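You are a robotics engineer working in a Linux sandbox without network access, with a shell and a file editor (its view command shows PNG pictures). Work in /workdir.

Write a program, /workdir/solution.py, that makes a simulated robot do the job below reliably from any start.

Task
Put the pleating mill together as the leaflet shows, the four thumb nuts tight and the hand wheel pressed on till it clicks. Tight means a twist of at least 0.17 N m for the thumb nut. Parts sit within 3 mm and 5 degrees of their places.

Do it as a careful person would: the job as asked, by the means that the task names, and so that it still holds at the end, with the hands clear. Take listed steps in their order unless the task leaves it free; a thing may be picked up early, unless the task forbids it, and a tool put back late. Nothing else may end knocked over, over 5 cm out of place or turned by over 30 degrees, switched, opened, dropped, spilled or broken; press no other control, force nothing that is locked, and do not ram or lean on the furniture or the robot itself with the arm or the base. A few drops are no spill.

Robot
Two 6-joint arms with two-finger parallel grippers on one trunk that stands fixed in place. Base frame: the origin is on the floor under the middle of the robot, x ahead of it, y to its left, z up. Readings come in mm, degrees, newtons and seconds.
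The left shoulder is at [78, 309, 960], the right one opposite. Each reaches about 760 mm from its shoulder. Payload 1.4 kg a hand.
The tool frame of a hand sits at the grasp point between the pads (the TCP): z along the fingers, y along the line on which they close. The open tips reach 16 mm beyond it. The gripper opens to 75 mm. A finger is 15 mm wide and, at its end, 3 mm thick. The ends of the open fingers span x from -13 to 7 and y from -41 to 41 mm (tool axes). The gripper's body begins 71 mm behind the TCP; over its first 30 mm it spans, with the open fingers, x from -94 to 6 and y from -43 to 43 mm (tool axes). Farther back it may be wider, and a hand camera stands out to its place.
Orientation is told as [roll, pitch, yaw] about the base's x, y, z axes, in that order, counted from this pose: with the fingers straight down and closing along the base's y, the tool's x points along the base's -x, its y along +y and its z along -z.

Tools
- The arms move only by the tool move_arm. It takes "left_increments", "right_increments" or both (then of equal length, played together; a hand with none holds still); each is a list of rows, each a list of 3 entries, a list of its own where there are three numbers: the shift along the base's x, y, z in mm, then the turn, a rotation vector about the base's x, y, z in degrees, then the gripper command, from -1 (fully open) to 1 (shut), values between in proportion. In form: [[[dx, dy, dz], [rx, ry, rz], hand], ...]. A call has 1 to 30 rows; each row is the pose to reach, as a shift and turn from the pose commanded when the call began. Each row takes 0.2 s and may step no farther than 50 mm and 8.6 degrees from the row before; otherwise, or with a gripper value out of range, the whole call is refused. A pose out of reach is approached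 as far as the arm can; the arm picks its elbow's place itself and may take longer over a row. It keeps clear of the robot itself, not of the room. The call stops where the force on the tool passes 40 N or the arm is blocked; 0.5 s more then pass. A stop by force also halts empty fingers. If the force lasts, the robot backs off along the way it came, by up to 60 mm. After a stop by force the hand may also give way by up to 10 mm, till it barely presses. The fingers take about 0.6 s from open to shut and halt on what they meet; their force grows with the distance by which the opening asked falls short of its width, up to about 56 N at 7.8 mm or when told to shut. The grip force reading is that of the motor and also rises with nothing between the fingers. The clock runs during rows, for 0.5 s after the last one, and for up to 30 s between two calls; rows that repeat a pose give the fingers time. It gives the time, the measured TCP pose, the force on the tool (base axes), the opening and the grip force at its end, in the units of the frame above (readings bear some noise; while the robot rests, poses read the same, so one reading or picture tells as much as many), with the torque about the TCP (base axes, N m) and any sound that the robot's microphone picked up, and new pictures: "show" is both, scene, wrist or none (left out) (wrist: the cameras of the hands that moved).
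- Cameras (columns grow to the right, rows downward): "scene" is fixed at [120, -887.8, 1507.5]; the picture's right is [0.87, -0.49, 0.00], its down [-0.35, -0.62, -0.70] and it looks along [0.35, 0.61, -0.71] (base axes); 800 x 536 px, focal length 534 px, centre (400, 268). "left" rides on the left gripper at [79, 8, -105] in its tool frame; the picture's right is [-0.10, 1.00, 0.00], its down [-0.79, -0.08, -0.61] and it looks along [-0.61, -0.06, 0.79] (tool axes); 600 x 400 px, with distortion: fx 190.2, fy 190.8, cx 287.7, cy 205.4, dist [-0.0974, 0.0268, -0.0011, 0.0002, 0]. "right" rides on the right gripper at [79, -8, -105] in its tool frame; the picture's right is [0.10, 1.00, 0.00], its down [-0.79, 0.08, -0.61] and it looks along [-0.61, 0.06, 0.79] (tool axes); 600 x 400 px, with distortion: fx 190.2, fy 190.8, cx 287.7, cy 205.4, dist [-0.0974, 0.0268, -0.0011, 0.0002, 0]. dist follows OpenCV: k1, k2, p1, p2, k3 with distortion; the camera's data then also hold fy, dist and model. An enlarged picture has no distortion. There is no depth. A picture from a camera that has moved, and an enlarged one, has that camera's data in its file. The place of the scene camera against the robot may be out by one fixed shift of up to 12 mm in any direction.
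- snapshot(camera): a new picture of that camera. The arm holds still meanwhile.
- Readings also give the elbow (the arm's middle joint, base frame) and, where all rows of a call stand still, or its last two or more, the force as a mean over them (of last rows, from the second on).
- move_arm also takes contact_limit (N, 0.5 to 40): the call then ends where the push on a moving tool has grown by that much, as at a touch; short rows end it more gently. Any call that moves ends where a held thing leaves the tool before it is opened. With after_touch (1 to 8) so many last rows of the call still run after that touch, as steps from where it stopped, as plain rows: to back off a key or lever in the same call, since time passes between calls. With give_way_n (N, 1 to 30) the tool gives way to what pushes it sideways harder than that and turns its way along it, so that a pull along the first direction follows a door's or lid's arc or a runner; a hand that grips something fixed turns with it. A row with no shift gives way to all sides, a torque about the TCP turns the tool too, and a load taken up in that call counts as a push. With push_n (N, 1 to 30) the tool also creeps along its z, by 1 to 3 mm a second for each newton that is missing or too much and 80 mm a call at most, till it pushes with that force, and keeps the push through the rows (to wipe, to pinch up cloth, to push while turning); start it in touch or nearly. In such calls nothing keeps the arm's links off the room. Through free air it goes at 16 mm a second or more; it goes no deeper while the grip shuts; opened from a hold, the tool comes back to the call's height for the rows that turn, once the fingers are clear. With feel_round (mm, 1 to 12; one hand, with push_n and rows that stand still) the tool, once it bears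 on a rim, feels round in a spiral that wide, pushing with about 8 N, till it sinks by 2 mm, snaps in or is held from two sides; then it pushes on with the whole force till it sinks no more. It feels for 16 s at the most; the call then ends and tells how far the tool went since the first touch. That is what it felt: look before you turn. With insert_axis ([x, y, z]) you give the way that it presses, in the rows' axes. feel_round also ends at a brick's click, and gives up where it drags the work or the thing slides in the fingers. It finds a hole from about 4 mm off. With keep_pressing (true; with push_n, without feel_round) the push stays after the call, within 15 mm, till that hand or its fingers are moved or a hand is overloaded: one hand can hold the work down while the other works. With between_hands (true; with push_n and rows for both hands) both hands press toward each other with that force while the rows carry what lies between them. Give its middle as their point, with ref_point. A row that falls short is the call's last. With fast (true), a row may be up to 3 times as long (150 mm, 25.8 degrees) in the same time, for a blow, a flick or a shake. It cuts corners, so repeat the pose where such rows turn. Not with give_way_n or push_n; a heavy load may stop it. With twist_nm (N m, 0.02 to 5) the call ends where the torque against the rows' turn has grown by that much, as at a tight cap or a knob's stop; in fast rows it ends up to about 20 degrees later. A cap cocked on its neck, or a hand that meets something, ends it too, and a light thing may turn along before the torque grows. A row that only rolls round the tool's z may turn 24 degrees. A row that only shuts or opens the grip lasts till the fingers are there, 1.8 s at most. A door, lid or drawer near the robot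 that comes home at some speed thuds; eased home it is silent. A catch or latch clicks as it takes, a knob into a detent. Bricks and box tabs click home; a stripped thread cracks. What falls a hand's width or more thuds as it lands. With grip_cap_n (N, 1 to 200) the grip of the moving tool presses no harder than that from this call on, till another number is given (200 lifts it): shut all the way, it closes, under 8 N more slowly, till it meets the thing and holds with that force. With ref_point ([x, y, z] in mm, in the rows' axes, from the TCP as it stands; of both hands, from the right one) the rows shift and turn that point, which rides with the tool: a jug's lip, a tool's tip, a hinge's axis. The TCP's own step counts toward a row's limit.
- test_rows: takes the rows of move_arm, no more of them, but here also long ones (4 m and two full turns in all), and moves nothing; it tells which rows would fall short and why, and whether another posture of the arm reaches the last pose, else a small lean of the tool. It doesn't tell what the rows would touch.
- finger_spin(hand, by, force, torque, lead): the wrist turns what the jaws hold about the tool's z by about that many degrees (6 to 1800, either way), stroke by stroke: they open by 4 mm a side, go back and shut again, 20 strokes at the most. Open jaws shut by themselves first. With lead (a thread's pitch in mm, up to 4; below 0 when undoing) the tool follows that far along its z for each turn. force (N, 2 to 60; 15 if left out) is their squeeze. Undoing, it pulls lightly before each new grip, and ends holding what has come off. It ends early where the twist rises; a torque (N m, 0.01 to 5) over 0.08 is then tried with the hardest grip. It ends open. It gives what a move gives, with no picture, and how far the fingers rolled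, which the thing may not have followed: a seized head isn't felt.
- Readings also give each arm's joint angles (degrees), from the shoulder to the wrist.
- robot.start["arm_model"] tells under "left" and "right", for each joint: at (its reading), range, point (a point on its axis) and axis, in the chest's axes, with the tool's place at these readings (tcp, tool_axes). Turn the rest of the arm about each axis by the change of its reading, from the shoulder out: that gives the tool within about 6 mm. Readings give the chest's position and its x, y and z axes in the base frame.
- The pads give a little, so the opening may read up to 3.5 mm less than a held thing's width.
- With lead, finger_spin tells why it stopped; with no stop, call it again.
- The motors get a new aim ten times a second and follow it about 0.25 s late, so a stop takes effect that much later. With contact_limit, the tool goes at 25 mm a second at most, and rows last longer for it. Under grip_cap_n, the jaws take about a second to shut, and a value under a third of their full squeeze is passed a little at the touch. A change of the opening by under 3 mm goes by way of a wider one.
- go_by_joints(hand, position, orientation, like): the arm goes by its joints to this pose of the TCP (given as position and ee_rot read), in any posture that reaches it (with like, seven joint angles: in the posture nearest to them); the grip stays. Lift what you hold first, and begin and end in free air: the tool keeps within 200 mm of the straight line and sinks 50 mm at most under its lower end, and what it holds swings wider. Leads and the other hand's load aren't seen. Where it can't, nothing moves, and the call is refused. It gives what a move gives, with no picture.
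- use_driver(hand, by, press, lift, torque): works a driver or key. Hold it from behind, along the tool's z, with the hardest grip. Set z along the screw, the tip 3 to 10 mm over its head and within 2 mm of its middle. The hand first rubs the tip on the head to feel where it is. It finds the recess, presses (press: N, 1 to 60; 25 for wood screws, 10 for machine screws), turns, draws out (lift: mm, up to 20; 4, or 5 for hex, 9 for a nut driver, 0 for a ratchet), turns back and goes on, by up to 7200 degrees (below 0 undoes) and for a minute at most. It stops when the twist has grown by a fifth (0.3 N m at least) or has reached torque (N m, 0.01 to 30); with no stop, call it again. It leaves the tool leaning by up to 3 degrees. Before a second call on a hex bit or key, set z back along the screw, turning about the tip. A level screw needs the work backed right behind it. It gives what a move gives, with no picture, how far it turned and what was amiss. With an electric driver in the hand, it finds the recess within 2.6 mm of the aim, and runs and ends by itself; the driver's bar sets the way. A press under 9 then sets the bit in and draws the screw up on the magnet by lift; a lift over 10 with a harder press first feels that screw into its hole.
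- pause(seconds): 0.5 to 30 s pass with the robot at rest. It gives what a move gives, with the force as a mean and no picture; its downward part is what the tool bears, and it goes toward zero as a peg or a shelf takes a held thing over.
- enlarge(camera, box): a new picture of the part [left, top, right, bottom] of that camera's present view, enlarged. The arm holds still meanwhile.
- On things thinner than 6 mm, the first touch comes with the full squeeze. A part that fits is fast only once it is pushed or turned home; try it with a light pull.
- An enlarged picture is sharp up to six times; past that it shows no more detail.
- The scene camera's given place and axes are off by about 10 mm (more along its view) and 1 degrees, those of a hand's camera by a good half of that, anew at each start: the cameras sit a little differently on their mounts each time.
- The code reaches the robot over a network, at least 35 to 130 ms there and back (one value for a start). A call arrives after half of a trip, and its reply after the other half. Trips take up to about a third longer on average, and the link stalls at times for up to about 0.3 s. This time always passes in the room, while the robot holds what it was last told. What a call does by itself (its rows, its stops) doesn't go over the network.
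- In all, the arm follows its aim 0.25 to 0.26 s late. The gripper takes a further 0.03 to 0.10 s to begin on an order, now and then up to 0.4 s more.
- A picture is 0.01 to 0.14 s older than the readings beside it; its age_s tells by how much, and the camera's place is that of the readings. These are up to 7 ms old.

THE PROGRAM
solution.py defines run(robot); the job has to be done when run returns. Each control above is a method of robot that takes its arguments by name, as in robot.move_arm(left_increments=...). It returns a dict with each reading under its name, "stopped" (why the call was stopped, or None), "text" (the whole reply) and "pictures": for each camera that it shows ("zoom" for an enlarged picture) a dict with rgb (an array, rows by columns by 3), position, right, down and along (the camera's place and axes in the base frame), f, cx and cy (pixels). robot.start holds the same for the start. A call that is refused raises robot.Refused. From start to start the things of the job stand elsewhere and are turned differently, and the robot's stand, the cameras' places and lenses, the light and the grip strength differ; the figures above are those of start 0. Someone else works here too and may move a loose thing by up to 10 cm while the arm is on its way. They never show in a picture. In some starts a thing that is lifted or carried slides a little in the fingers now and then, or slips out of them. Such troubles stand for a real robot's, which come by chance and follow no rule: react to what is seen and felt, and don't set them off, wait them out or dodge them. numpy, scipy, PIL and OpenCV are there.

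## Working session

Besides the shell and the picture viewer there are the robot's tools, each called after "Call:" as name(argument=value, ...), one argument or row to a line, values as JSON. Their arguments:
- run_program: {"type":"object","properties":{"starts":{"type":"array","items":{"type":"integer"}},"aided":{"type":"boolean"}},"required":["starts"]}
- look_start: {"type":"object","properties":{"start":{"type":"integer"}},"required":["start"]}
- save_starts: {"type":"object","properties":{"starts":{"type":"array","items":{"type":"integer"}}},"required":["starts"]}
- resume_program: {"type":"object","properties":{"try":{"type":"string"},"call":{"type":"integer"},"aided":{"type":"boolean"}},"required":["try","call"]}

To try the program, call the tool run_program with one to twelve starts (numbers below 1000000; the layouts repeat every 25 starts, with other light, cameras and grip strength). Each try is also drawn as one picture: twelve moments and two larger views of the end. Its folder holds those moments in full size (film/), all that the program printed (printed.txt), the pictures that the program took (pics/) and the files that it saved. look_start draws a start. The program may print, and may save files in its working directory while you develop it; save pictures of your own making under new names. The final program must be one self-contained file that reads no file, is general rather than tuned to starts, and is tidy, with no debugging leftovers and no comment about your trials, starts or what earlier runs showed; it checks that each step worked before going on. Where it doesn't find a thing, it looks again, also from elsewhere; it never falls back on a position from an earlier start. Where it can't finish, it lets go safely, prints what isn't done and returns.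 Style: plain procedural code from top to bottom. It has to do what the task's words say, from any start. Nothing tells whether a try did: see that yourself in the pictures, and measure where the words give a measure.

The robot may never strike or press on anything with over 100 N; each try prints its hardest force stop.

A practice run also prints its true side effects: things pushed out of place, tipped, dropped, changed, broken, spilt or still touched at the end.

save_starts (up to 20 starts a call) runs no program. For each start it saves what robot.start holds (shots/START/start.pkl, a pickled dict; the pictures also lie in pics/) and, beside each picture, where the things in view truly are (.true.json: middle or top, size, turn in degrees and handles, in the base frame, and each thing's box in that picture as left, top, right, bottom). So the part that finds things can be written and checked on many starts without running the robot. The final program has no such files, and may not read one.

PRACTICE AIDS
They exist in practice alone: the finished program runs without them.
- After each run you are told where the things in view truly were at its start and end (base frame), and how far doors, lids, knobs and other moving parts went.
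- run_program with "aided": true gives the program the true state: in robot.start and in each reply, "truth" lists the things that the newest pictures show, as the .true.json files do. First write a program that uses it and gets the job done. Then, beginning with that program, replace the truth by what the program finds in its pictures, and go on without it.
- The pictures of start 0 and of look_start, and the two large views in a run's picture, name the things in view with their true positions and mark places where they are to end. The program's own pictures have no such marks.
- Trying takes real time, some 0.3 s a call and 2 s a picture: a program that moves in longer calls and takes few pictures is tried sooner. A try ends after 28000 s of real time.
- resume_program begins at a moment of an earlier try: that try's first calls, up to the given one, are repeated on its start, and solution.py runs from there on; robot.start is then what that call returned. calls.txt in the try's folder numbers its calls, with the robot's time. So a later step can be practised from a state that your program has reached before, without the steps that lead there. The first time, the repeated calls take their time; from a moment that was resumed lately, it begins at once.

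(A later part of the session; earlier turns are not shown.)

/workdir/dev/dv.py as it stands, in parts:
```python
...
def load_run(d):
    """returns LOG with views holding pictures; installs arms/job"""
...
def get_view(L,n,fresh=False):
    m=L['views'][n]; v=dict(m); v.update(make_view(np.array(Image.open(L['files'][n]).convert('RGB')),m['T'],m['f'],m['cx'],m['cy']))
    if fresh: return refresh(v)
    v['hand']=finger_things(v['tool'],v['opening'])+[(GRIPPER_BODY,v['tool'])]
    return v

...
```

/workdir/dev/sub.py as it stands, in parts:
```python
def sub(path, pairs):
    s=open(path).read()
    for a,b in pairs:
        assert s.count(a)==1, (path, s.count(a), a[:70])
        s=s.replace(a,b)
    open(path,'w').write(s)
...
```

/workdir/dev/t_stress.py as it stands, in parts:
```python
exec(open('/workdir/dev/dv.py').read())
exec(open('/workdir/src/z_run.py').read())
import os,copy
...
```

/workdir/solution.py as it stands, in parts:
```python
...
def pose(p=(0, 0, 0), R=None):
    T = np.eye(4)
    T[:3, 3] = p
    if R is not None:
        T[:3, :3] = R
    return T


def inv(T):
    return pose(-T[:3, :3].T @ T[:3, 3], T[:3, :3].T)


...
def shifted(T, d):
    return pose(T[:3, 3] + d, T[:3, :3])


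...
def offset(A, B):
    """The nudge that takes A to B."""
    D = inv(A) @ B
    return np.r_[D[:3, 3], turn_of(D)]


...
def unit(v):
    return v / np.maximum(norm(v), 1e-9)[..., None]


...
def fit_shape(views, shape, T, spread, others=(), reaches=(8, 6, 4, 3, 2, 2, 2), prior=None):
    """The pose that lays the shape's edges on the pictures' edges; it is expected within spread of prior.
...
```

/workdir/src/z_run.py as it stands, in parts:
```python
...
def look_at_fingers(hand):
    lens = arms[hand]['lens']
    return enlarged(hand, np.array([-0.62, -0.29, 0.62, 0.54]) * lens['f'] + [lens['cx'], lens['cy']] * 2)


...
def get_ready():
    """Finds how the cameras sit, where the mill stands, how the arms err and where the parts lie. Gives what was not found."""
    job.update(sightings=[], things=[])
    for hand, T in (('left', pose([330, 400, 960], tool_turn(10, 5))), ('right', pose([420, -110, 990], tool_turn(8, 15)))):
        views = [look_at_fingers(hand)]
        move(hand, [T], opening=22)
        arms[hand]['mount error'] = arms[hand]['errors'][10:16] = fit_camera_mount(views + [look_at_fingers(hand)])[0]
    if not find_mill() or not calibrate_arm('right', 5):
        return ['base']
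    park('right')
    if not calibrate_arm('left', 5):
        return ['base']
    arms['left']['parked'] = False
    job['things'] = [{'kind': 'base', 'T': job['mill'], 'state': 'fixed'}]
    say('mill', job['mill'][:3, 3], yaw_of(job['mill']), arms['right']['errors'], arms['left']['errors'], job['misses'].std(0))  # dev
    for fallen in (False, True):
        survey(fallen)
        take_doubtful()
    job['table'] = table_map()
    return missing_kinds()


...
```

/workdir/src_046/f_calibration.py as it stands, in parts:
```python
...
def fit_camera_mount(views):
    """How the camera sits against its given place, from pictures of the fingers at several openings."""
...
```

```bash
cd /workdir; sed -n '/^def fit_camera_mount/,/^def find_base/p' src/f_calibration.py; grep -n "fit_shape(" src/*.py | grep -v "def " | sed 's/fit_shape(.*)\(\[[0-9:]*\]\)\?$/fit_shape(..)\1/' | cut -c1-120; sed -n '/^def fit_shape/,/^def edge_support/p' src/d_vision.py
```

```text
def fit_camera_mount(views):
    """How the camera sits against its given place, from pictures of the fingers at several openings."""
    views = [dict(view, T=arms[view['by']]['mount'], hand=[]) for view in views]
    shapes = [finger_outline(view['opening']) for view in views]
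    T = np.eye(4)
    for reach, step, slack in ((16, 1.6, 4), (3, 0.6, 1)):
        moves = grid(*[span(reach, step)] * 3)
        scores = sum(match_poses(view, shape, T, moves, slack=slack, limit=40) for view, shape in zip(views, shapes))
        T = shifted(T, moves[scores.argmax()])
    T, share, _ = fit_shape(views, shapes, T, [8, 8, 8, 0.5, 0.5, 0.5], reaches=(8, 6, 5, 5, 4, 4, 3, 3, 2.5, 2, 2, 2))
    return offset(T, np.eye(4)), share


def find_base(view, guesses, yaws):
src/f_calibration.py:116:    T, share, _ = fit_shape(..)
src/f_calibration.py:129:        T = fit_shape(..)[0]
src/f_calibration.py:131:            fitted, share, count = fit_shape(..)
src/g_finding.py:134:    T = fit_shape(..)[0]
src/g_finding.py:183:    fits = [fit_shape(..)[0]
src/i_handling.py:96:    T, share, _ = fit_shape(..)
src/i_handling.py:265:        T, share, _ = fit_shape(..)
src/i_handling.py:270:    T = fit_shape(..)[0]
src/i_handling.py:411:    T, share, _ = max((fit_shape(..)
def fit_shape(views, shape, T, spread, others=(), reaches=(8, 6, 4, 3, 2, 2, 2), prior=None):
    """The pose that lays the shape's edges on the pictures' edges; it is expected within spread of prior.

    Gives the pose, the share of the visible samples that lie on an edge, and their number."""
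    prior = T if prior is None else prior
    shapes = shape if isinstance(shape, list) else [shape] * len(views)
    stiffness = np.diag(1 / np.square(spread)) if np.ndim(spread) == 1 else spread
    share, count = 0.0, 0
    for k, reach in enumerate(reaches):
        if k % 3 == 0:
            edges = [one['edges'][seen_edges(view, one, T, others)] for view, one in zip(views, shapes)]
        rates, gaps, sure = [], [], []
        for view, part in zip(views, edges):
            if len(part):
                points, pixels, normals = outline(view, part, T)
                gap, weight = find_edges(view, pixels, normals, reach)
                rates.append(pixel_rates(view, points, normals, T))
                gaps.append(gap)
                sure.append(weight)
        if not rates:
            return T, 0.0, 0
        rates, gaps, sure = np.vstack(rates), np.concatenate(gaps), np.concatenate(sure)
        step, pull = np.zeros(6), offset(T, prior)
        for scale in (0.6, 0.4, 0.3, 0.25):
            weight = 0.6 * sure / (1 + ((gaps - rates @ step) / (scale * reach)) ** 2) ** 2
            step = np.linalg.solve(rates.T @ (rates * weight[:, None]) + stiffness, rates.T @ (weight * gaps) + stiffness @ pull)
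        T = nudged(T, step)
        share, count = np.mean(sure * np.exp(-(gaps - rates @ step) ** 2 / 1.5)), len(gaps)
    return T, share, count


def edge_support(view, shape, T, others):
```

```bash
cd /workdir; cat > /tmp/e1.py <<'EOF'
exec(open('dev/sub.py').read())
sub('src/f_calibration.py', [
('''    T, share, _ = fit_shape(views, shapes, T, [8, 8, 8, 0.5, 0.5, 0.5], reaches=(8, 6, 5, 5, 4, 4, 3, 3, 2.5, 2, 2, 2))
    return offset(T, np.eye(4)), share
''','''    T = fit_shape(views, shapes, T, [8, 8, 8, 0.5, 0.5, 0.5], reaches=(8, 6, 5, 5, 4, 4, 3, 3, 2.5, 2, 2, 2))[0]
    return offset(T, np.eye(4))
''')])
sub('src/z_run.py', [('fit_camera_mount(views + [look_at_fingers(hand)])[0]','fit_camera_mount(views + [look_at_fingers(hand)])')])
EOF
python /tmp/e1.py; grep -n fit_camera_mount src/*.py | cut -c1-150; python build.py final; rm -rf src_047; cp -r src src_047; cp solution.py /workdir/src_047/final_solution.txt
cat > /tmp/smoke.py <<'EOF'
import pickle, numpy as np
exec(open('/workdir/dev/dv.py').read())
L=load_run('/workdir/runs/046_start342')
A,J=dict(arms),dict(job)
v=get_view(L,309); held=v['held']
g={}; exec(open('/workdir/solution.py').read(),g)
g['arms'].update(A); g['job'].update(J); g['arms']['left']['held']=held
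mill=J['mill']; seat=pose([-26,43,94.4]); log=[]
g['approach']=lambda h,p: mill; g['place_for']=lambda h,p: p; g['sight']=lambda h,m: m; g['lower']=lambda *a: 0
g['line_up']=lambda h,p,m: (log.append(p[:3,3]-seat[:3,3]),m)[1]
g['tool_pose']=lambda h: mill@shifted(seat,[0.8,0,6.2+2.55])@inv(held['grip'])
print(g['start_nut']('left',seat)); print(np.array(log)); print('camera from nut', unit(v['T'][:3,3]-(v['tool']@held['grip'])[:3,3]))
L=load_run('/workdir/runs/046_start344'); g['arms'].update(arms); g['job'].update(job)
for n in (26,29):
    v=get_view(L,n); g['job']['things']=v['things']; t=time.time()
    print(sorted([(round(float(s),2),T[:2,3].round().tolist()) for T,s in (g['search_rests'](v,'tray',p,False) for p in g['places_of'](v,'tray',False))])[::-1][:6], round(time.time()-t,1))
EOF
python /tmp/smoke.py
```

```text
src/f_calibration.py:107:def fit_camera_mount(views):
src/z_run.py:36:        arms[hand]['mount error'] = arms[hand]['errors'][10:16] = fit_camera_mount(views + [look_at_fingers(hand)])
2459 lines
None
[[ 0.    0.   11.2 ]
 [ 0.    0.   11.2 ]
 [-1.15 -0.6  11.2 ]
 [-2.04 -1.06 11.2 ]
 [-0.21 -1.12 11.2 ]
 [-1.04  0.48 11.2 ]
 [ 1.07  0.55 11.2 ]
 [ 0.    0.   11.2 ]
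 [-1.42 -0.74 11.2 ]
 [-2.84 -1.47 11.2 ]]
camera from nut [-0.82 -0.44  0.36]
[(0.49, [513.0, -507.0]), (0.22, [708.0, -380.0]), (0.17, [706.0, -247.0]), (0.17, [699.0, -199.0]), (0.16, [712.0, -296.0]), (0.16, [712.0, -296.0])] 2.0
[(0.55, [510.0, -506.0]), (0.55, [510.0, -506.0]), (0.25, [704.0, -379.0]), (0.25, [704.0, -379.0]), (0.21, [671.0, -124.0]), (0.21, [666.0, -75.0])] 1.8
```

Call:
run_program(
  starts=[350,351,353,354,356,357,358,359,360,361,362,363],
)

```text
start 350: the program ran to its end; ended at 1916 s after 1149 calls; force stops 0; side effects: none; picture: runs/047_start350/film.png
truly, at the start (base frame, mm): steel roller middle [501.0, -353.0, 743.0], turned -16.0 degrees; brass roller middle [557.0, -366.0, 745.0], turned -21.0 degrees; slotted cheek middle [637.0, -11.0, 749.0], turned -7.0 degrees; pressure bar middle [405.0, 146.0, 726.0], turned -106.0 degrees; side guide middle [538.0, 26.0, 728.0], turned 81.0 degrees; slotted cheek middle [667.0, -287.0, 749.0], turned -125.0 degrees; pressure bar middle [534.0, 195.0, 726.0], turned 101.0 degrees; side guide middle [496.0, -46.0, 728.0], turned 127.0 degrees; feed block middle [630.0, 142.0, 738.0], turned 72.0 degrees; catch tray middle [523.0, -493.0, 731.0], turned 77.0 degrees; top plate middle [452.0, -626.0, 732.0], turned -73.0 degrees; die spring middle [386.0, 17.0, 730.0], turned -152.0 degrees; die spring middle [403.0, 99.0, 730.0], turned -146.0 degrees; die spring middle [427.0, -217.0, 730.0], turned 162.0 degrees; die spring middle [453.0, 198.0, 730.0], turned 54.0 degrees; hand wheel middle [445.0, -323.0, 747.0], turned 91.0 degrees
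truly, at the end (base frame, mm): steel roller middle [555.0, -187.0, 756.0], turned 0.0 degrees; brass roller middle [555.0, -180.0, 782.0], turned 0.0 degrees; slotted cheek middle [555.0, -223.0, 761.0], turned -90.0 degrees; pressure bar middle [554.0, -137.0, 795.0], turned 90.0 degrees; side guide middle [511.0, -203.0, 776.0], turned 90.0 degrees; slotted cheek middle [554.0, -137.0, 761.0], turned -90.0 degrees; pressure bar middle [554.0, -224.0, 795.0], turned -90.0 degrees; side guide middle [511.0, -158.0, 776.0], turned 90.0 degrees; feed block middle [511.0, -180.0, 750.0], turned 90.0 degrees; catch tray middle [602.0, -180.0, 743.0], turned -90.0 degrees; top plate middle [555.0, -180.0, 834.0], turned -90.0 degrees; die spring middle [529.0, -137.0, 811.0], turned -112.0 degrees; die spring middle [581.0, -137.0, 811.0], turned 89.0 degrees; die spring middle [581.0, -223.0, 811.0], turned -129.0 degrees; die spring middle [529.0, -224.0, 811.0], turned -157.0 degrees; hand wheel middle [554.0, -246.0, 756.0], turned 0.0 degrees
The mill is put together: the nuts are tight and the wheel has clicked on.

start 351: the program ran to its end; ended at 1820 s after 1043 calls; force stops 0; side effects: none; picture: runs/047_start351/film.png
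truly, at the start (base frame, mm): steel roller middle [614.0, -340.0, 743.0], turned 14.0 degrees; brass roller middle [669.0, -325.0, 745.0], turned 9.0 degrees; slotted cheek middle [578.0, 142.0, 749.0], turned -101.0 degrees; pressure bar middle [653.0, -207.0, 726.0], turned -144.0 degrees; side guide middle [477.0, -11.0, 728.0], turned -95.0 degrees; slotted cheek middle [370.0, -134.0, 749.0], turned 102.0 degrees; pressure bar middle [552.0, -43.0, 726.0], turned 108.0 degrees; side guide middle [435.0, 48.0, 728.0], turned 134.0 degrees; feed block middle [657.0, 24.0, 738.0], turned -115.0 degrees; catch tray middle [535.0, -470.0, 731.0], turned -92.0 degrees; top plate middle [447.0, -583.0, 732.0], turned -103.0 degrees; die spring middle [532.0, 62.0, 730.0], turned -128.0 degrees; die spring middle [497.0, 224.0, 730.0], turned -172.0 degrees; die spring middle [341.0, -240.0, 730.0], turned -82.0 degrees; die spring middle [332.0, -77.0, 730.0], turned 60.0 degrees; hand wheel middle [550.0, -342.0, 747.0], turned 120.0 degrees
truly, at the end (base frame, mm): steel roller middle [505.0, -187.0, 756.0], turned 10.0 degrees; brass roller middle [505.0, -180.0, 782.0], turned 0.0 degrees; slotted cheek middle [505.0, -223.0, 761.0], turned 90.0 degrees; pressure bar middle [505.0, -224.0, 795.0], turned -90.0 degrees; side guide middle [461.0, -203.0, 776.0], turned -90.0 degrees; slotted cheek middle [505.0, -138.0, 761.0], turned 90.0 degrees; pressure bar middle [504.0, -138.0, 795.0], turned 90.0 degrees; side guide middle [461.0, -157.0, 776.0], turned 90.0 degrees; feed block middle [461.0, -180.0, 750.0], turned 90.0 degrees; catch tray middle [552.0, -180.0, 743.0], turned 89.0 degrees; top plate middle [504.0, -179.0, 834.0], turned 90.0 degrees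; die spring middle [479.0, -137.0, 811.0], turned -124.0 degrees; die spring middle [479.0, -223.0, 811.0], turned 136.0 degrees; die spring middle [531.0, -137.0, 811.0], turned 68.0 degrees; die spring middle [531.0, -223.0, 811.0], turned 170.0 degrees; hand wheel middle [504.0, -246.0, 756.0], turned 179.0 degrees
The mill is put together: the nuts are tight and the wheel has clicked on.

start 353: the program ran to its end; ended at 1790 s after 1062 calls; force stops 0; side effects: none; picture: runs/047_start353/film.png
truly, at the start (base frame, mm): steel roller middle [534.0, -268.0, 743.0], turned -9.0 degrees; brass roller middle [591.0, -275.0, 745.0], turned -14.0 degrees; slotted cheek middle [458.0, 289.0, 749.0], turned -67.0 degrees; pressure bar middle [476.0, 121.0, 726.0], turned 63.0 degrees; side guide middle [390.0, 231.0, 728.0], turned -87.0 degrees; slotted cheek middle [650.0, -109.0, 749.0], turned 121.0 degrees; pressure bar middle [576.0, 121.0, 726.0], turned -140.0 degrees; side guide middle [383.0, 156.0, 728.0], turned 178.0 degrees; feed block middle [636.0, 236.0, 738.0], turned -138.0 degrees; catch tray middle [681.0, -443.0, 731.0], turned 26.0 degrees; top plate middle [356.0, -126.0, 732.0], turned -9.0 degrees; die spring middle [458.0, 236.0, 730.0], turned 178.0 degrees; die spring middle [550.0, 37.0, 730.0], turned 26.0 degrees; die spring middle [453.0, 28.0, 730.0], turned -8.0 degrees; die spring middle [410.0, 49.0, 730.0], turned 127.0 degrees; hand wheel middle [475.0, -246.0, 747.0], turned 98.0 degrees
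truly, at the end (base frame, mm): steel roller middle [505.0, -87.0, 756.0], turned 0.0 degrees; brass roller middle [506.0, -79.0, 782.0], turned 180.0 degrees; slotted cheek middle [506.0, -37.0, 761.0], turned -90.0 degrees; pressure bar middle [505.0, -37.0, 795.0], turned 90.0 degrees; side guide middle [461.0, -103.0, 776.0], turned -90.0 degrees; slotted cheek middle [506.0, -123.0, 761.0], turned 90.0 degrees; pressure bar middle [505.0, -124.0, 795.0], turned -90.0 degrees; side guide middle [461.0, -57.0, 776.0], turned 90.0 degrees; feed block middle [461.0, -80.0, 750.0], turned -90.0 degrees; catch tray middle [552.0, -79.0, 743.0], turned -90.0 degrees; top plate middle [504.0, -80.0, 834.0], turned -90.0 degrees; die spring middle [479.0, -37.0, 811.0], turned -131.0 degrees; die spring middle [479.0, -123.0, 811.0], turned 26.0 degrees; die spring middle [531.0, -123.0, 811.0], turned -17.0 degrees; die spring middle [530.0, -37.0, 811.0], turned -161.0 degrees; hand wheel middle [505.0, -146.0, 756.0], turned 0.0 degrees
The mill is put together: the nuts are tight and the wheel has clicked on.

start 354: the program ran to its end; ended at 1921 s after 1094 calls; force stops 0; side effects: none; picture: runs/047_start354/film.png
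truly, at the start (base frame, mm): steel roller middle [559.0, -219.0, 743.0], turned 6.0 degrees; brass roller middle [616.0, -211.0, 745.0], turned 1.0 degrees; slotted cheek middle [430.0, 259.0, 749.0], turned -82.0 degrees; pressure bar middle [433.0, 182.0, 726.0], turned 129.0 degrees; side guide middle [487.0, 322.0, 728.0], turned -118.0 degrees; slotted cheek middle [360.0, 14.0, 749.0], turned 106.0 degrees; pressure bar middle [610.0, 137.0, 726.0], turned 160.0 degrees; side guide middle [536.0, 205.0, 728.0], turned 15.0 degrees; feed block middle [596.0, 384.0, 738.0], turned 58.0 degrees; catch tray middle [644.0, -71.0, 731.0], turned 102.0 degrees; top plate middle [397.0, -276.0, 732.0], turned -177.0 degrees; die spring middle [436.0, 413.0, 730.0], turned -149.0 degrees; die spring middle [473.0, -93.0, 730.0], turned 159.0 degrees; die spring middle [708.0, 136.0, 730.0], turned -22.0 degrees; die spring middle [603.0, 205.0, 730.0], turned 70.0 degrees; hand wheel middle [496.0, -212.0, 747.0], turned 112.0 degrees
truly, at the end (base frame, mm): steel roller middle [504.0, 13.0, 756.0], turned 0.0 degrees; brass roller middle [505.0, 20.0, 782.0], turned 180.0 degrees; slotted cheek middle [505.0, -24.0, 761.0], turned -90.0 degrees; pressure bar middle [505.0, 63.0, 795.0], turned 90.0 degrees; side guide middle [461.0, 43.0, 776.0], turned -90.0 degrees; slotted cheek middle [505.0, 62.0, 761.0], turned 90.0 degrees; pressure bar middle [505.0, -23.0, 795.0], turned 90.0 degrees; side guide middle [461.0, -3.0, 776.0], turned 90.0 degrees; feed block middle [461.0, 20.0, 750.0], turned 90.0 degrees; catch tray middle [553.0, 19.0, 743.0], turned 90.0 degrees; top plate middle [506.0, 19.0, 834.0], turned -90.0 degrees; die spring middle [531.0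, 63.0, 811.0], turned -147.0 degrees; die spring middle [531.0, -23.0, 811.0], turned 47.0 degrees; die spring middle [479.0, -23.0, 811.0], turned -38.0 degrees; die spring middle [479.0, 63.0, 811.0], turned 90.0 degrees; hand wheel middle [504.0, -46.0, 756.0], turned 0.0 degrees
The mill is put together: the nuts are tight and the wheel has clicked on.

start 356: the program ran to its end; ended at 1989 s after 1219 calls; force stops 0; side effects: none; picture: runs/047_start356/film.png
truly, at the start (base frame, mm): steel roller middle [608.0, -275.0, 743.0], turned 25.0 degrees; brass roller middle [659.0, -249.0, 745.0], turned 20.0 degrees; slotted cheek middle [684.0, -45.0, 749.0], turned -135.0 degrees; pressure bar middle [526.0, 136.0, 726.0], turned 88.0 degrees; side guide middle [351.0, 258.0, 728.0], turned -85.0 degrees; slotted cheek middle [458.0, 56.0, 749.0], turned 167.0 degrees; pressure bar middle [356.0, 96.0, 726.0], turned 164.0 degrees; side guide middle [505.0, 81.0, 728.0], turned -167.0 degrees; feed block middle [655.0, 210.0, 738.0], turned -48.0 degrees; catch tray middle [585.0, -503.0, 731.0], turned -94.0 degrees; top plate middle [445.0, -546.0, 732.0], turned 53.0 degrees; die spring middle [510.0, 199.0, 730.0], turned 112.0 degrees; die spring middle [368.0, -134.0, 730.0], turned 125.0 degrees; die spring middle [577.0, 261.0, 730.0], turned 164.0 degrees; die spring middle [454.0, 210.0, 730.0], turned 29.0 degrees; hand wheel middle [547.0, -290.0, 747.0], turned 132.0 degrees
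truly, at the end (base frame, mm): steel roller middle [506.0, -87.0, 756.0], turned 1.0 degrees; brass roller middle [506.0, -79.0, 782.0], turned 0.0 degrees; slotted cheek middle [506.0, -123.0, 761.0], turned 90.0 degrees; pressure bar middle [505.0, -124.0, 795.0], turned 90.0 degrees; side guide middle [461.0, -57.0, 776.0], turned -91.0 degrees; slotted cheek middle [506.0, -37.0, 761.0], turned 90.0 degrees; pressure bar middle [505.0, -37.0, 795.0], turned 90.0 degrees; side guide middle [461.0, -103.0, 776.0], turned -90.0 degrees; feed block middle [461.0, -80.0, 750.0], turned -90.0 degrees; catch tray middle [552.0, -79.0, 743.0], turned 90.0 degrees; top plate middle [505.0, -81.0, 834.0], turned 90.0 degrees; die spring middle [479.0, -37.0, 811.0], turned -88.0 degrees; die spring middle [531.0, -37.0, 811.0], turned 164.0 degrees; die spring middle [479.0, -124.0, 811.0], turned 113.0 degrees; die spring middle [530.0, -123.0, 811.0], turned -91.0 degrees; hand wheel middle [505.0, -146.0, 756.0], turned 0.0 degrees
The mill is put together: the nuts are tight and the wheel has clicked on.

start 357: the program ran to its end; ended at 1847 s after 1146 calls; force stops 0; side effects: none; picture: runs/047_start357/film.png
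truly, at the start (base frame, mm): steel roller middle [552.0, -288.0, 743.0], turned -12.0 degrees; brass roller middle [608.0, -298.0, 745.0], turned -17.0 degrees; slotted cheek middle [605.0, -54.0, 749.0], turned -9.0 degrees; pressure bar middle [692.0, 8.0, 726.0], turned -156.0 degrees; side guide middle [362.0, 163.0, 728.0], turned -15.0 degrees; slotted cheek middle [457.0, 212.0, 749.0], turned -153.0 degrees; pressure bar middle [672.0, -146.0, 726.0], turned -125.0 degrees; side guide middle [656.0, 173.0, 728.0], turned -105.0 degrees; feed block middle [627.0, 280.0, 738.0], turned 32.0 degrees; catch tray middle [381.0, -361.0, 731.0], turned 89.0 degrees; top plate middle [600.0, -473.0, 732.0], turned 96.0 degrees; die spring middle [400.0, 234.0, 730.0], turned 161.0 degrees; die spring middle [344.0, -187.0, 730.0], turned -9.0 degrees; die spring middle [513.0, 107.0, 730.0], turned -133.0 degrees; die spring middle [571.0, 156.0, 730.0], turned 100.0 degrees; hand wheel middle [494.0, -262.0, 747.0], turned 94.0 degrees
truly, at the end (base frame, mm): steel roller middle [506.0, -86.0, 756.0], turned 0.0 degrees; brass roller middle [506.0, -79.0, 782.0], turned 180.0 degrees; slotted cheek middle [506.0, -124.0, 761.0], turned 90.0 degrees; pressure bar middle [505.0, -124.0, 795.0], turned -90.0 degrees; side guide middle [461.0, -58.0, 776.0], turned -90.0 degrees; slotted cheek middle [506.0, -37.0, 761.0], turned -90.0 degrees; pressure bar middle [504.0, -37.0, 795.0], turned -90.0 degrees; side guide middle [461.0, -103.0, 776.0], turned -90.0 degrees; feed block middle [461.0, -80.0, 750.0], turned 90.0 degrees; catch tray middle [552.0, -80.0, 743.0], turned -90.0 degrees; top plate middle [504.0, -81.0, 834.0], turned 90.0 degrees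; die spring middle [479.0, -37.0, 811.0], turned 32.0 degrees; die spring middle [531.0, -37.0, 811.0], turned 40.0 degrees; die spring middle [531.0, -123.0, 811.0], turned 153.0 degrees; die spring middle [479.0, -123.0, 811.0], turned -24.0 degrees; hand wheel middle [505.0, -145.0, 756.0], turned 180.0 degrees
The mill is put together: the nuts are tight and the wheel has clicked on.

start 358: the program ran to its end; ended at 2005 s after 1182 calls; force stops 0; side effects: none; picture: runs/047_start358/film.png
truly, at the start (base frame, mm): steel roller middle [591.0, -322.0, 743.0], turned -5.0 degrees; brass roller middle [649.0, -325.0, 745.0], turned -10.0 degrees; slotted cheek middle [403.0, 87.0, 749.0], turned 39.0 degrees; pressure bar middle [403.0, 226.0, 726.0], turned 118.0 degrees; side guide middle [518.0, 261.0, 728.0], turned 170.0 degrees; slotted cheek middle [675.0, -70.0, 749.0], turned 27.0 degrees; pressure bar middle [336.0, 169.0, 726.0], turned -177.0 degrees; side guide middle [355.0, 296.0, 728.0], turned 14.0 degrees; feed block middle [598.0, 155.0, 738.0], turned -78.0 degrees; catch tray middle [590.0, -469.0, 731.0], turned 10.0 degrees; top plate middle [373.0, -405.0, 732.0], turned -116.0 degrees; die spring middle [444.0, -208.0, 730.0], turned 57.0 degrees; die spring middle [335.0, -133.0, 730.0], turned 125.0 degrees; die spring middle [584.0, 87.0, 730.0], turned -136.0 degrees; die spring middle [648.0, 3.0, 730.0], turned 160.0 degrees; hand wheel middle [531.0, -304.0, 747.0], turned 101.0 degrees
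truly, at the end (base frame, mm): steel roller middle [505.0, -87.0, 756.0], turned 0.0 degrees; brass roller middle [505.0, -79.0, 782.0], turned 180.0 degrees; slotted cheek middle [506.0, -37.0, 761.0], turned 90.0 degrees; pressure bar middle [505.0, -124.0, 795.0], turned -90.0 degrees; side guide middle [461.0, -57.0, 776.0], turned 90.0 degrees; slotted cheek middle [505.0, -124.0, 761.0], turned 90.0 degrees; pressure bar middle [504.0, -37.0, 795.0], turned 90.0 degrees; side guide middle [461.0, -104.0, 776.0], turned 90.0 degrees; feed block middle [461.0, -80.0, 750.0], turned -90.0 degrees; catch tray middle [552.0, -80.0, 743.0], turned 90.0 degrees; top plate middle [506.0, -79.0, 834.0], turned 90.0 degrees; die spring middle [531.0, -124.0, 811.0], turned -94.0 degrees; die spring middle [531.0, -37.0, 811.0], turned 121.0 degrees; die spring middle [479.0, -37.0, 811.0], turned -177.0 degrees; die spring middle [479.0, -124.0, 811.0], turned -17.0 degrees; hand wheel middle [506.0, -145.0, 756.0], turned 0.0 degrees
The mill is put together: the nuts are tight and the wheel has clicked on.

start 359: the program ran to its end; ended at 1972 s after 1219 calls; force stops 0; side effects: none; picture: runs/047_start359/film.png
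truly, at the start (base frame, mm): steel roller middle [528.0, -317.0, 743.0], turned 21.0 degrees; brass roller middle [581.0, -294.0, 745.0], turned 16.0 degrees; slotted cheek middle [398.0, 153.0, 749.0], turned -169.0 degrees; pressure bar middle [489.0, 141.0, 726.0], turned -157.0 degrees; side guide middle [661.0, 40.0, 728.0], turned 66.0 degrees; slotted cheek middle [687.0, -149.0, 749.0], turned -111.0 degrees; pressure bar middle [539.0, 342.0, 726.0], turned -97.0 degrees; side guide middle [545.0, 226.0, 728.0], turned -96.0 degrees; feed block middle [671.0, 187.0, 738.0], turned -1.0 degrees; catch tray middle [400.0, -495.0, 731.0], turned -158.0 degrees; top plate middle [353.0, -325.0, 732.0], turned 100.0 degrees; die spring middle [440.0, 291.0, 730.0], turned -154.0 degrees; die spring middle [340.0, 59.0, 730.0], turned 118.0 degrees; die spring middle [648.0, -25.0, 730.0], turned 39.0 degrees; die spring middle [405.0, 289.0, 730.0], turned -113.0 degrees; hand wheel middle [465.0, -327.0, 747.0], turned 127.0 degrees
truly, at the end (base frame, mm): steel roller middle [506.0, -87.0, 756.0], turned 0.0 degrees; brass roller middle [506.0, -79.0, 782.0], turned 0.0 degrees; slotted cheek middle [506.0, -37.0, 761.0], turned 90.0 degrees; pressure bar middle [505.0, -123.0, 795.0], turned -90.0 degrees; side guide middle [461.0, -103.0, 776.0], turned 90.0 degrees; slotted cheek middle [506.0, -123.0, 761.0], turned -90.0 degrees; pressure bar middle [504.0, -37.0, 795.0], turned -90.0 degrees; side guide middle [461.0, -58.0, 776.0], turned -90.0 degrees; feed block middle [461.0, -81.0, 750.0], turned -90.0 degrees; catch tray middle [552.0, -79.0, 743.0], turned -90.0 degrees; top plate middle [505.0, -80.0, 834.0], turned 90.0 degrees;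 die spring middle [479.0, -37.0, 811.0], turned -163.0 degrees; die spring middle [531.0, -38.0, 811.0], turned -171.0 degrees; die spring middle [479.0, -123.0, 811.0], turned -104.0 degrees; die spring middle [531.0, -123.0, 811.0], turned -93.0 degrees; hand wheel middle [505.0, -146.0, 756.0], turned 0.0 degrees
The mill is put together: the nuts are tight and the wheel has clicked on.

start 360: the program ran to its end; ended at 1783 s after 1106 calls; force stops 0; side effects: none; picture: runs/047_start360/film.png
truly, at the start (base frame, mm): steel roller middle [449.0, -244.0, 743.0], turned 7.0 degrees; brass roller middle [506.0, -234.0, 745.0], turned 2.0 degrees; slotted cheek middle [403.0, 16.0, 749.0], turned -71.0 degrees; pressure bar middle [663.0, 86.0, 726.0], turned 177.0 degrees; side guide middle [453.0, 110.0, 728.0], turned -164.0 degrees; slotted cheek middle [380.0, 146.0, 749.0], turned 167.0 degrees; pressure bar middle [465.0, 284.0, 726.0], turned -59.0 degrees; side guide middle [432.0, 215.0, 728.0], turned 145.0 degrees; feed block middle [664.0, 174.0, 738.0], turned -104.0 degrees; catch tray middle [673.0, -155.0, 731.0], turned 5.0 degrees; top plate middle [542.0, -418.0, 732.0], turned 110.0 degrees; die spring middle [542.0, 106.0, 730.0], turned -64.0 degrees; die spring middle [566.0, 183.0, 730.0], turned -19.0 degrees; die spring middle [378.0, -127.0, 730.0], turned 169.0 degrees; die spring middle [353.0, 72.0, 730.0], turned 123.0 degrees; hand wheel middle [386.0, -239.0, 747.0], turned 114.0 degrees
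truly, at the end (base frame, mm): steel roller middle [504.0, -87.0, 756.0], turned 0.0 degrees; brass roller middle [504.0, -80.0, 782.0], turned 180.0 degrees; slotted cheek middle [504.0, -38.0, 761.0], turned -90.0 degrees; pressure bar middle [504.0, -123.0, 795.0], turned 90.0 degrees; side guide middle [461.0, -103.0, 776.0], turned -91.0 degrees; slotted cheek middle [504.0, -123.0, 761.0], turned 90.0 degrees; pressure bar middle [505.0, -37.0, 795.0], turned -91.0 degrees; side guide middle [461.0, -57.0, 776.0], turned 90.0 degrees; feed block middle [461.0, -80.0, 750.0], turned -90.0 degrees; catch tray middle [552.0, -80.0, 743.0], turned 89.0 degrees; top plate middle [505.0, -79.0, 834.0], turned 90.0 degrees; die spring middle [479.0, -37.0, 811.0], turned -14.0 degrees; die spring middle [479.0, -123.0, 811.0], turned 148.0 degrees; die spring middle [531.0, -38.0, 811.0], turned -162.0 degrees; die spring middle [531.0, -124.0, 811.0], turned 124.0 degrees; hand wheel middle [505.0, -146.0, 756.0], turned 0.0 degrees
The mill is put together: the nuts are tight and the wheel has clicked on.

start 361: the program ran to its end; ended at 1837 s after 1136 calls; force stops 0; side effects: none; picture: runs/047_start361/film.png
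truly, at the start (base frame, mm): steel roller middle [542.0, -357.0, 743.0], turned 7.0 degrees; brass roller middle [599.0, -347.0, 745.0], turned 2.0 degrees; slotted cheek middle [560.0, 31.0, 749.0], turned -16.0 degrees; pressure bar middle [631.0, 53.0, 726.0], turned -10.0 degrees; side guide middle [618.0, 213.0, 728.0], turned -138.0 degrees; slotted cheek middle [710.0, 178.0, 749.0], turned 22.0 degrees; pressure bar middle [439.0, 147.0, 726.0], turned 62.0 degrees; side guide middle [422.0, 50.0, 728.0], turned 109.0 degrees; feed block middle [486.0, 269.0, 738.0], turned 30.0 degrees; catch tray middle [523.0, -244.0, 731.0], turned 96.0 degrees; top plate middle [541.0, -576.0, 732.0], turned -10.0 degrees; die spring middle [392.0, 88.0, 730.0], turned -100.0 degrees; die spring middle [514.0, 132.0, 730.0], turned -119.0 degrees; die spring middle [584.0, 134.0, 730.0], turned -165.0 degrees; die spring middle [437.0, -145.0, 730.0], turned -46.0 degrees; hand wheel middle [479.0, -351.0, 747.0], turned 113.0 degrees
truly, at the end (base frame, mm): steel roller middle [556.0, -137.0, 756.0], turned 5.0 degrees; brass roller middle [556.0, -130.0, 782.0], turned 0.0 degrees; slotted cheek middle [556.0, -87.0, 761.0], turned -90.0 degrees; pressure bar middle [554.0, -173.0, 795.0], turned 90.0 degrees; side guide middle [511.0, -154.0, 776.0], turned -90.0 degrees; slotted cheek middle [556.0, -173.0, 761.0], turned -90.0 degrees; pressure bar middle [554.0, -88.0, 795.0], turned 90.0 degrees; side guide middle [511.0, -107.0, 776.0], turned 91.0 degrees; feed block middle [511.0, -130.0, 750.0], turned 90.0 degrees; catch tray middle [603.0, -130.0, 743.0], turned -91.0 degrees; top plate middle [554.0, -131.0, 834.0], turned 90.0 degrees; die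 spring middle [581.0, -88.0, 811.0], turned -51.0 degrees; die spring middle [529.0, -87.0, 811.0], turned 168.0 degrees; die spring middle [529.0, -173.0, 811.0], turned -146.0 degrees; die spring middle [581.0, -174.0, 811.0], turned -143.0 degrees; hand wheel middle [555.0, -196.0, 756.0], turned 0.0 degrees
The mill is put together: the nuts are tight and the wheel has clicked on.

start 362: the program ran to its end; ended at 1842 s after 1087 calls; force stops 0; side effects: none; picture: runs/047_start362/film.png
truly, at the start (base frame, mm): steel roller middle [526.0, -310.0, 743.0], turned 2.0 degrees; brass roller middle [583.0, -306.0, 745.0], turned -3.0 degrees; slotted cheek middle [650.0, -72.0, 749.0], turned -152.0 degrees; pressure bar middle [417.0, 31.0, 726.0], turned -36.0 degrees; side guide middle [355.0, 25.0, 728.0], turned -166.0 degrees; slotted cheek middle [527.0, 252.0, 749.0], turned 158.0 degrees; pressure bar middle [583.0, 23.0, 726.0], turned -117.0 degrees; side guide middle [584.0, 213.0, 728.0], turned -165.0 degrees; feed block middle [453.0, 126.0, 738.0], turned 6.0 degrees; catch tray middle [468.0, -459.0, 731.0], turned -101.0 degrees; top plate middle [355.0, -282.0, 732.0], turned -87.0 degrees; die spring middle [414.0, 304.0, 730.0], turned 57.0 degrees; die spring middle [553.0, 133.0, 730.0], turned -66.0 degrees; die spring middle [474.0, 248.0, 730.0], turned 131.0 degrees; die spring middle [510.0, 44.0, 730.0], turned -51.0 degrees; hand wheel middle [463.0, -299.0, 747.0], turned 109.0 degrees
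truly, at the end (base frame, mm): steel roller middle [505.0, -87.0, 756.0], turned 0.0 degrees; brass roller middle [505.0, -79.0, 782.0], turned 180.0 degrees; slotted cheek middle [505.0, -124.0, 761.0], turned -90.0 degrees; pressure bar middle [504.0, -37.0, 795.0], turned -90.0 degrees; side guide middle [461.0, -57.0, 776.0], turned 89.0 degrees; slotted cheek middle [506.0, -37.0, 761.0], turned 90.0 degrees; pressure bar middle [504.0, -124.0, 795.0], turned -90.0 degrees; side guide middle [461.0, -103.0, 776.0], turned -91.0 degrees; feed block middle [461.0, -80.0, 750.0], turned 90.0 degrees; catch tray middle [552.0, -81.0, 743.0], turned 91.0 degrees; top plate middle [505.0, -81.0, 834.0], turned -90.0 degrees; die spring middle [479.0, -123.0, 811.0], turned -34.0 degrees; die spring middle [531.0, -123.0, 811.0], turned -155.0 degrees; die spring middle [479.0, -37.0, 811.0], turned 149.0 degrees; die spring middle [531.0, -37.0, 811.0], turned -61.0 degrees; hand wheel middle [505.0, -146.0, 756.0], turned 180.0 degrees
The mill is put together: the nuts are tight and the wheel has clicked on.

start 363: the program ran to its end; ended at 1925 s after 1158 calls; force stops 0; side effects: none; picture: runs/047_start363/film.png
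truly, at the start (base frame, mm): steel roller middle [559.0, -377.0, 743.0], turned 21.0 degrees; brass roller middle [612.0, -354.0, 745.0], turned 16.0 degrees; slotted cheek middle [615.0, 170.0, 749.0], turned -155.0 degrees; pressure bar middle [678.0, -132.0, 726.0], turned -28.0 degrees; side guide middle [453.0, 233.0, 728.0], turned 44.0 degrees; slotted cheek middle [692.0, 236.0, 749.0], turned -99.0 degrees; pressure bar middle [578.0, -28.0, 726.0], turned -111.0 degrees; side guide middle [508.0, 27.0, 728.0], turned 111.0 degrees; feed block middle [486.0, 100.0, 738.0], turned 160.0 degrees; catch tray middle [374.0, -395.0, 731.0], turned 5.0 degrees; top plate middle [416.0, -532.0, 732.0], turned -131.0 degrees; die spring middle [388.0, 249.0, 730.0], turned 115.0 degrees; die spring middle [361.0, -102.0, 730.0], turned 101.0 degrees; die spring middle [323.0, -3.0, 730.0], turned 72.0 degrees; die spring middle [492.0, -18.0, 730.0], turned -156.0 degrees; hand wheel middle [496.0, -387.0, 747.0], turned 127.0 degrees
truly, at the end (base frame, mm): steel roller middle [505.0, -137.0, 756.0], turned 0.0 degrees; brass roller middle [505.0, -130.0, 782.0], turned 0.0 degrees; slotted cheek middle [506.0, -87.0, 761.0], turned 90.0 degrees; pressure bar middle [505.0, -174.0, 795.0], turned -90.0 degrees; side guide middle [461.0, -153.0, 776.0], turned 90.0 degrees; slotted cheek middle [506.0, -173.0, 761.0], turned 90.0 degrees; pressure bar middle [505.0, -87.0, 795.0], turned -90.0 degrees; side guide middle [461.0, -108.0, 776.0], turned 90.0 degrees; feed block middle [461.0, -130.0, 750.0], turned 90.0 degrees; catch tray middle [552.0, -129.0, 743.0], turned 90.0 degrees; top plate middle [506.0, -130.0, 834.0], turned -90.0 degrees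; die spring middle [479.0, -173.0, 811.0], turned 86.0 degrees; die spring middle [531.0, -87.0, 811.0], turned 149.0 degrees; die spring middle [531.0, -173.0, 811.0], turned -17.0 degrees; die spring middle [479.0, -87.0, 811.0], turned -168.0 degrees; hand wheel middle [505.0, -195.0, 756.0], turned 180.0 degrees
The mill is put together: the nuts are tight and the wheel has clicked on.
```

```bash
cd /workdir; cmp solution.py src_047/final_solution.txt && echo same; ls runs/047_start350 runs/047_start350/film | head -40; head -c 900 runs/047_start350/calls.txt; echo; grep -n -i "twist\|torque" runs/047_start350/calls.txt | cut -c1-260 | sed -n '12,18p'; cat runs/047_start350/printed.txt
```

```text
same
runs/047_start350:
calls.txt
film
film.png
pics
printed.txt
solution.py

runs/047_start350/film:
00_0s.png
01_47s.png
02_99s.png
03_186s.png
04_302s.png
05_469s.png
06_648s.png
07_844s.png
08_1042s.png
09_1288s.png
10_1592s.png
11_1916s.png
1 0.1 s enlarge
2 3.2 s move_arm
3 3.3 s enlarge
4 4.0 s enlarge
5 6.0 s move_arm
6 6.2 s enlarge
7 7.5 s move_arm
8 8.6 s pause
9 8.7 s enlarge
10 11.5 s move_arm
11 12.6 s pause
12 12.7 s enlarge
13 17.0 s move_arm
14 18.1 s pause
15 18.2 s enlarge
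16 24.6 s move_arm
17 25.7 s pause
18 25.8 s enlarge
19 28.9 s move_arm
20 30.0 s pause
21 30.1 s enlarge
22 35.7 s move_arm
23 36.9 s pause
24 37.2 s enlarge
25 41.5 s move_arm
26 45.4 s move_arm
27 46.6 s pause
28 46.7 s enlarge
29 52.9 s move_arm
30 54.0 s pause
31 54.1 s enlarge
32 61.9 s move_arm
33 63.0 s pause
34 63.1 s enlarge
35 67.1 s move_arm
36 68.2 s pause
37 68.4 s enlarge
38 74.6 s move_arm
39 75.8 s pause
40 75.9 s enlarge
41 82.2 s move_arm
42 85.1 s move_arm
43 86.2 s pause
44 86.4 s enlarge
45 87.7 s enlarge
46 88.0 s enlarge
47 88.8 s enlarge
48 89.1 s enlarge
49 89.5 s enlarge
50 89.8 s enlarge
51 90.5 s enlarge
52 92.7 
The mill is put together: the nuts are tight and the wheel has clicked on.
```

View /workdir/runs/047_start363/film.png

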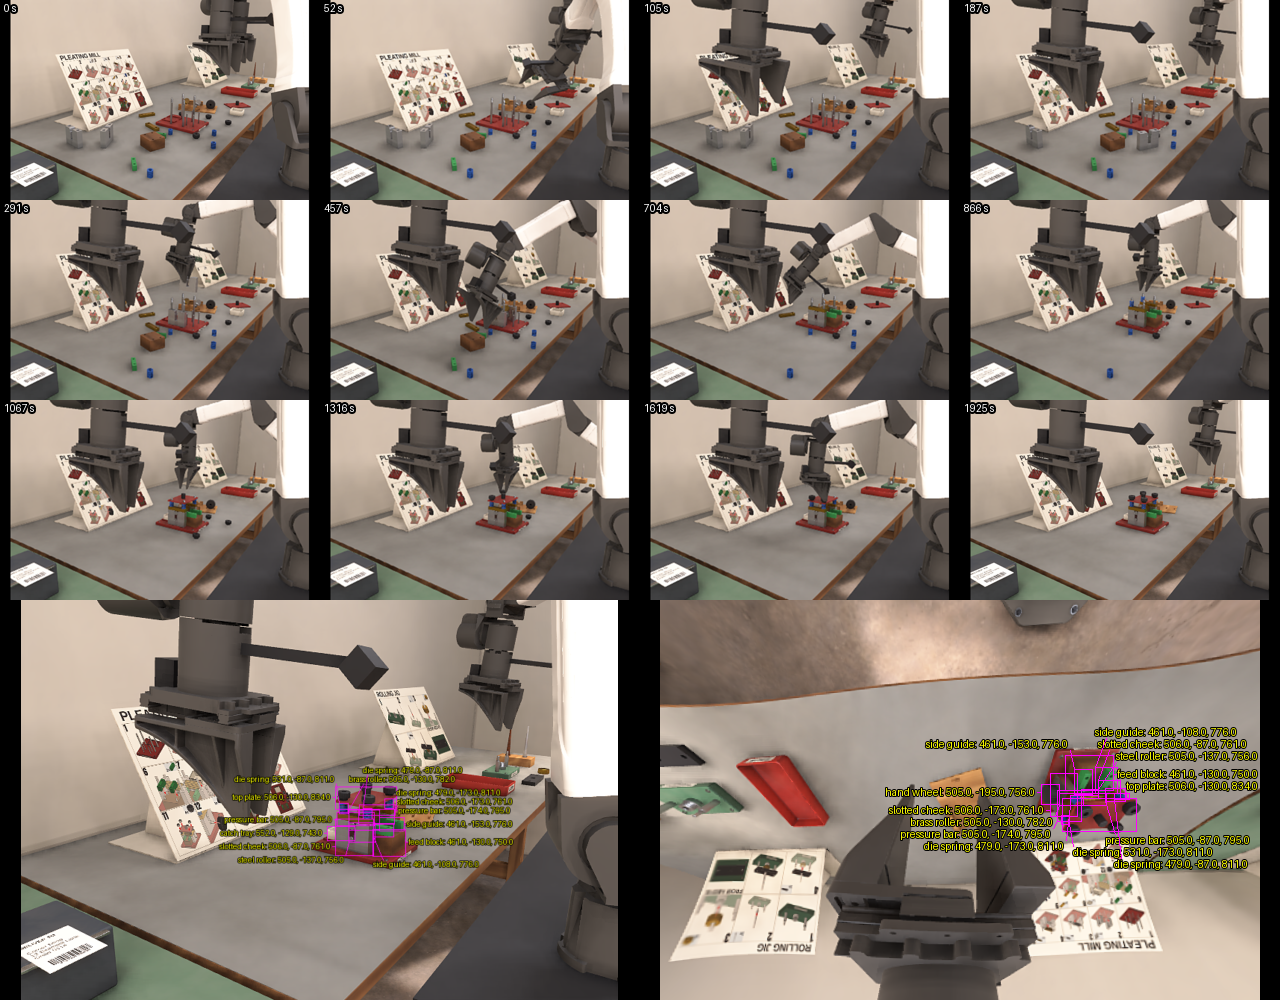

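```bash
cd /workdir; cmp solution.py src_047/final_solution.txt && echo same; wc -l solution.py; ls runs | grep ^047; ls runs/047_start350 runs/047_start350/film; tail -5 runs/047_start350/calls.txt; for d in runs/047_*; do echo "== $d"; cat $d/printed.txt | tail -5; done
```

```text
same
2459 solution.py
047_start350
047_start351
047_start353
047_start354
047_start356
047_start357
047_start358
047_start359
047_start360
047_start361
047_start362
047_start363
runs/047_start350:
calls.txt
film
film.png
pics
printed.txt
solution.py

runs/047_start350/film:
00_0s.png
01_47s.png
02_99s.png
03_186s.png
04_302s.png
05_469s.png
06_648s.png
07_844s.png
08_1042s.png
09_1288s.png
10_1592s.png
11_1916s.png
1145 1905.7 s move_arm
1146 1907.2 s move_arm
1147 1909.4 s move_arm
1148 1915.0 s move_arm
1149 1916.2 s move_arm
== runs/047_start350
The mill is put together: the nuts are tight and the wheel has clicked on.
== runs/047_start351
The mill is put together: the nuts are tight and the wheel has clicked on.
== runs/047_start353
The mill is put together: the nuts are tight and the wheel has clicked on.
== runs/047_start354
The mill is put together: the nuts are tight and the wheel has clicked on.
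== runs/047_start356
The mill is put together: the nuts are tight and the wheel has clicked on.
== runs/047_start357
The mill is put together: the nuts are tight and the wheel has clicked on.
== runs/047_start358
The mill is put together: the nuts are tight and the wheel has clicked on.
== runs/047_start359
The mill is put together: the nuts are tight and the wheel has clicked on.
== runs/047_start360
The mill is put together: the nuts are tight and the wheel has clicked on.
== runs/047_start361
The mill is put together: the nuts are tight and the wheel has clicked on.
== runs/047_start362
The mill is put together: the nuts are tight and the wheel has clicked on.
== runs/047_start363
The mill is put together: the nuts are tight and the wheel has clicked on.
```

```bash
cd /workdir; for d in runs/047_*; do echo "$d $(wc -l < $d/calls.txt) calls; $(awk '{print $4}' $d/calls.txt | sort | uniq -c | tr '\n' ' ' | tr -s ' ')"; done; awk 'NF>4' runs/047_*/calls.txt | head
```

```text
runs/047_start350 1149 calls;  355 enlarge 701 move_arm 93 pause 
runs/047_start351 1043 calls;  332 enlarge 626 move_arm 85 pause 
runs/047_start353 1062 calls;  333 enlarge 643 move_arm 86 pause 
runs/047_start354 1094 calls;  333 enlarge 670 move_arm 91 pause 
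runs/047_start356 1219 calls;  382 enlarge 738 move_arm 99 pause 
runs/047_start357 1146 calls;  351 enlarge 705 move_arm 90 pause 
runs/047_start358 1182 calls;  372 enlarge 717 move_arm 93 pause 
runs/047_start359 1219 calls;  380 enlarge 749 move_arm 90 pause 
runs/047_start360 1106 calls;  335 enlarge 680 move_arm 91 pause 
runs/047_start361 1136 calls;  344 enlarge 704 move_arm 88 pause 
runs/047_start362 1087 calls;  325 enlarge 673 move_arm 89 pause 
runs/047_start363 1158 calls;  345 enlarge 725 move_arm 88 pause 
```

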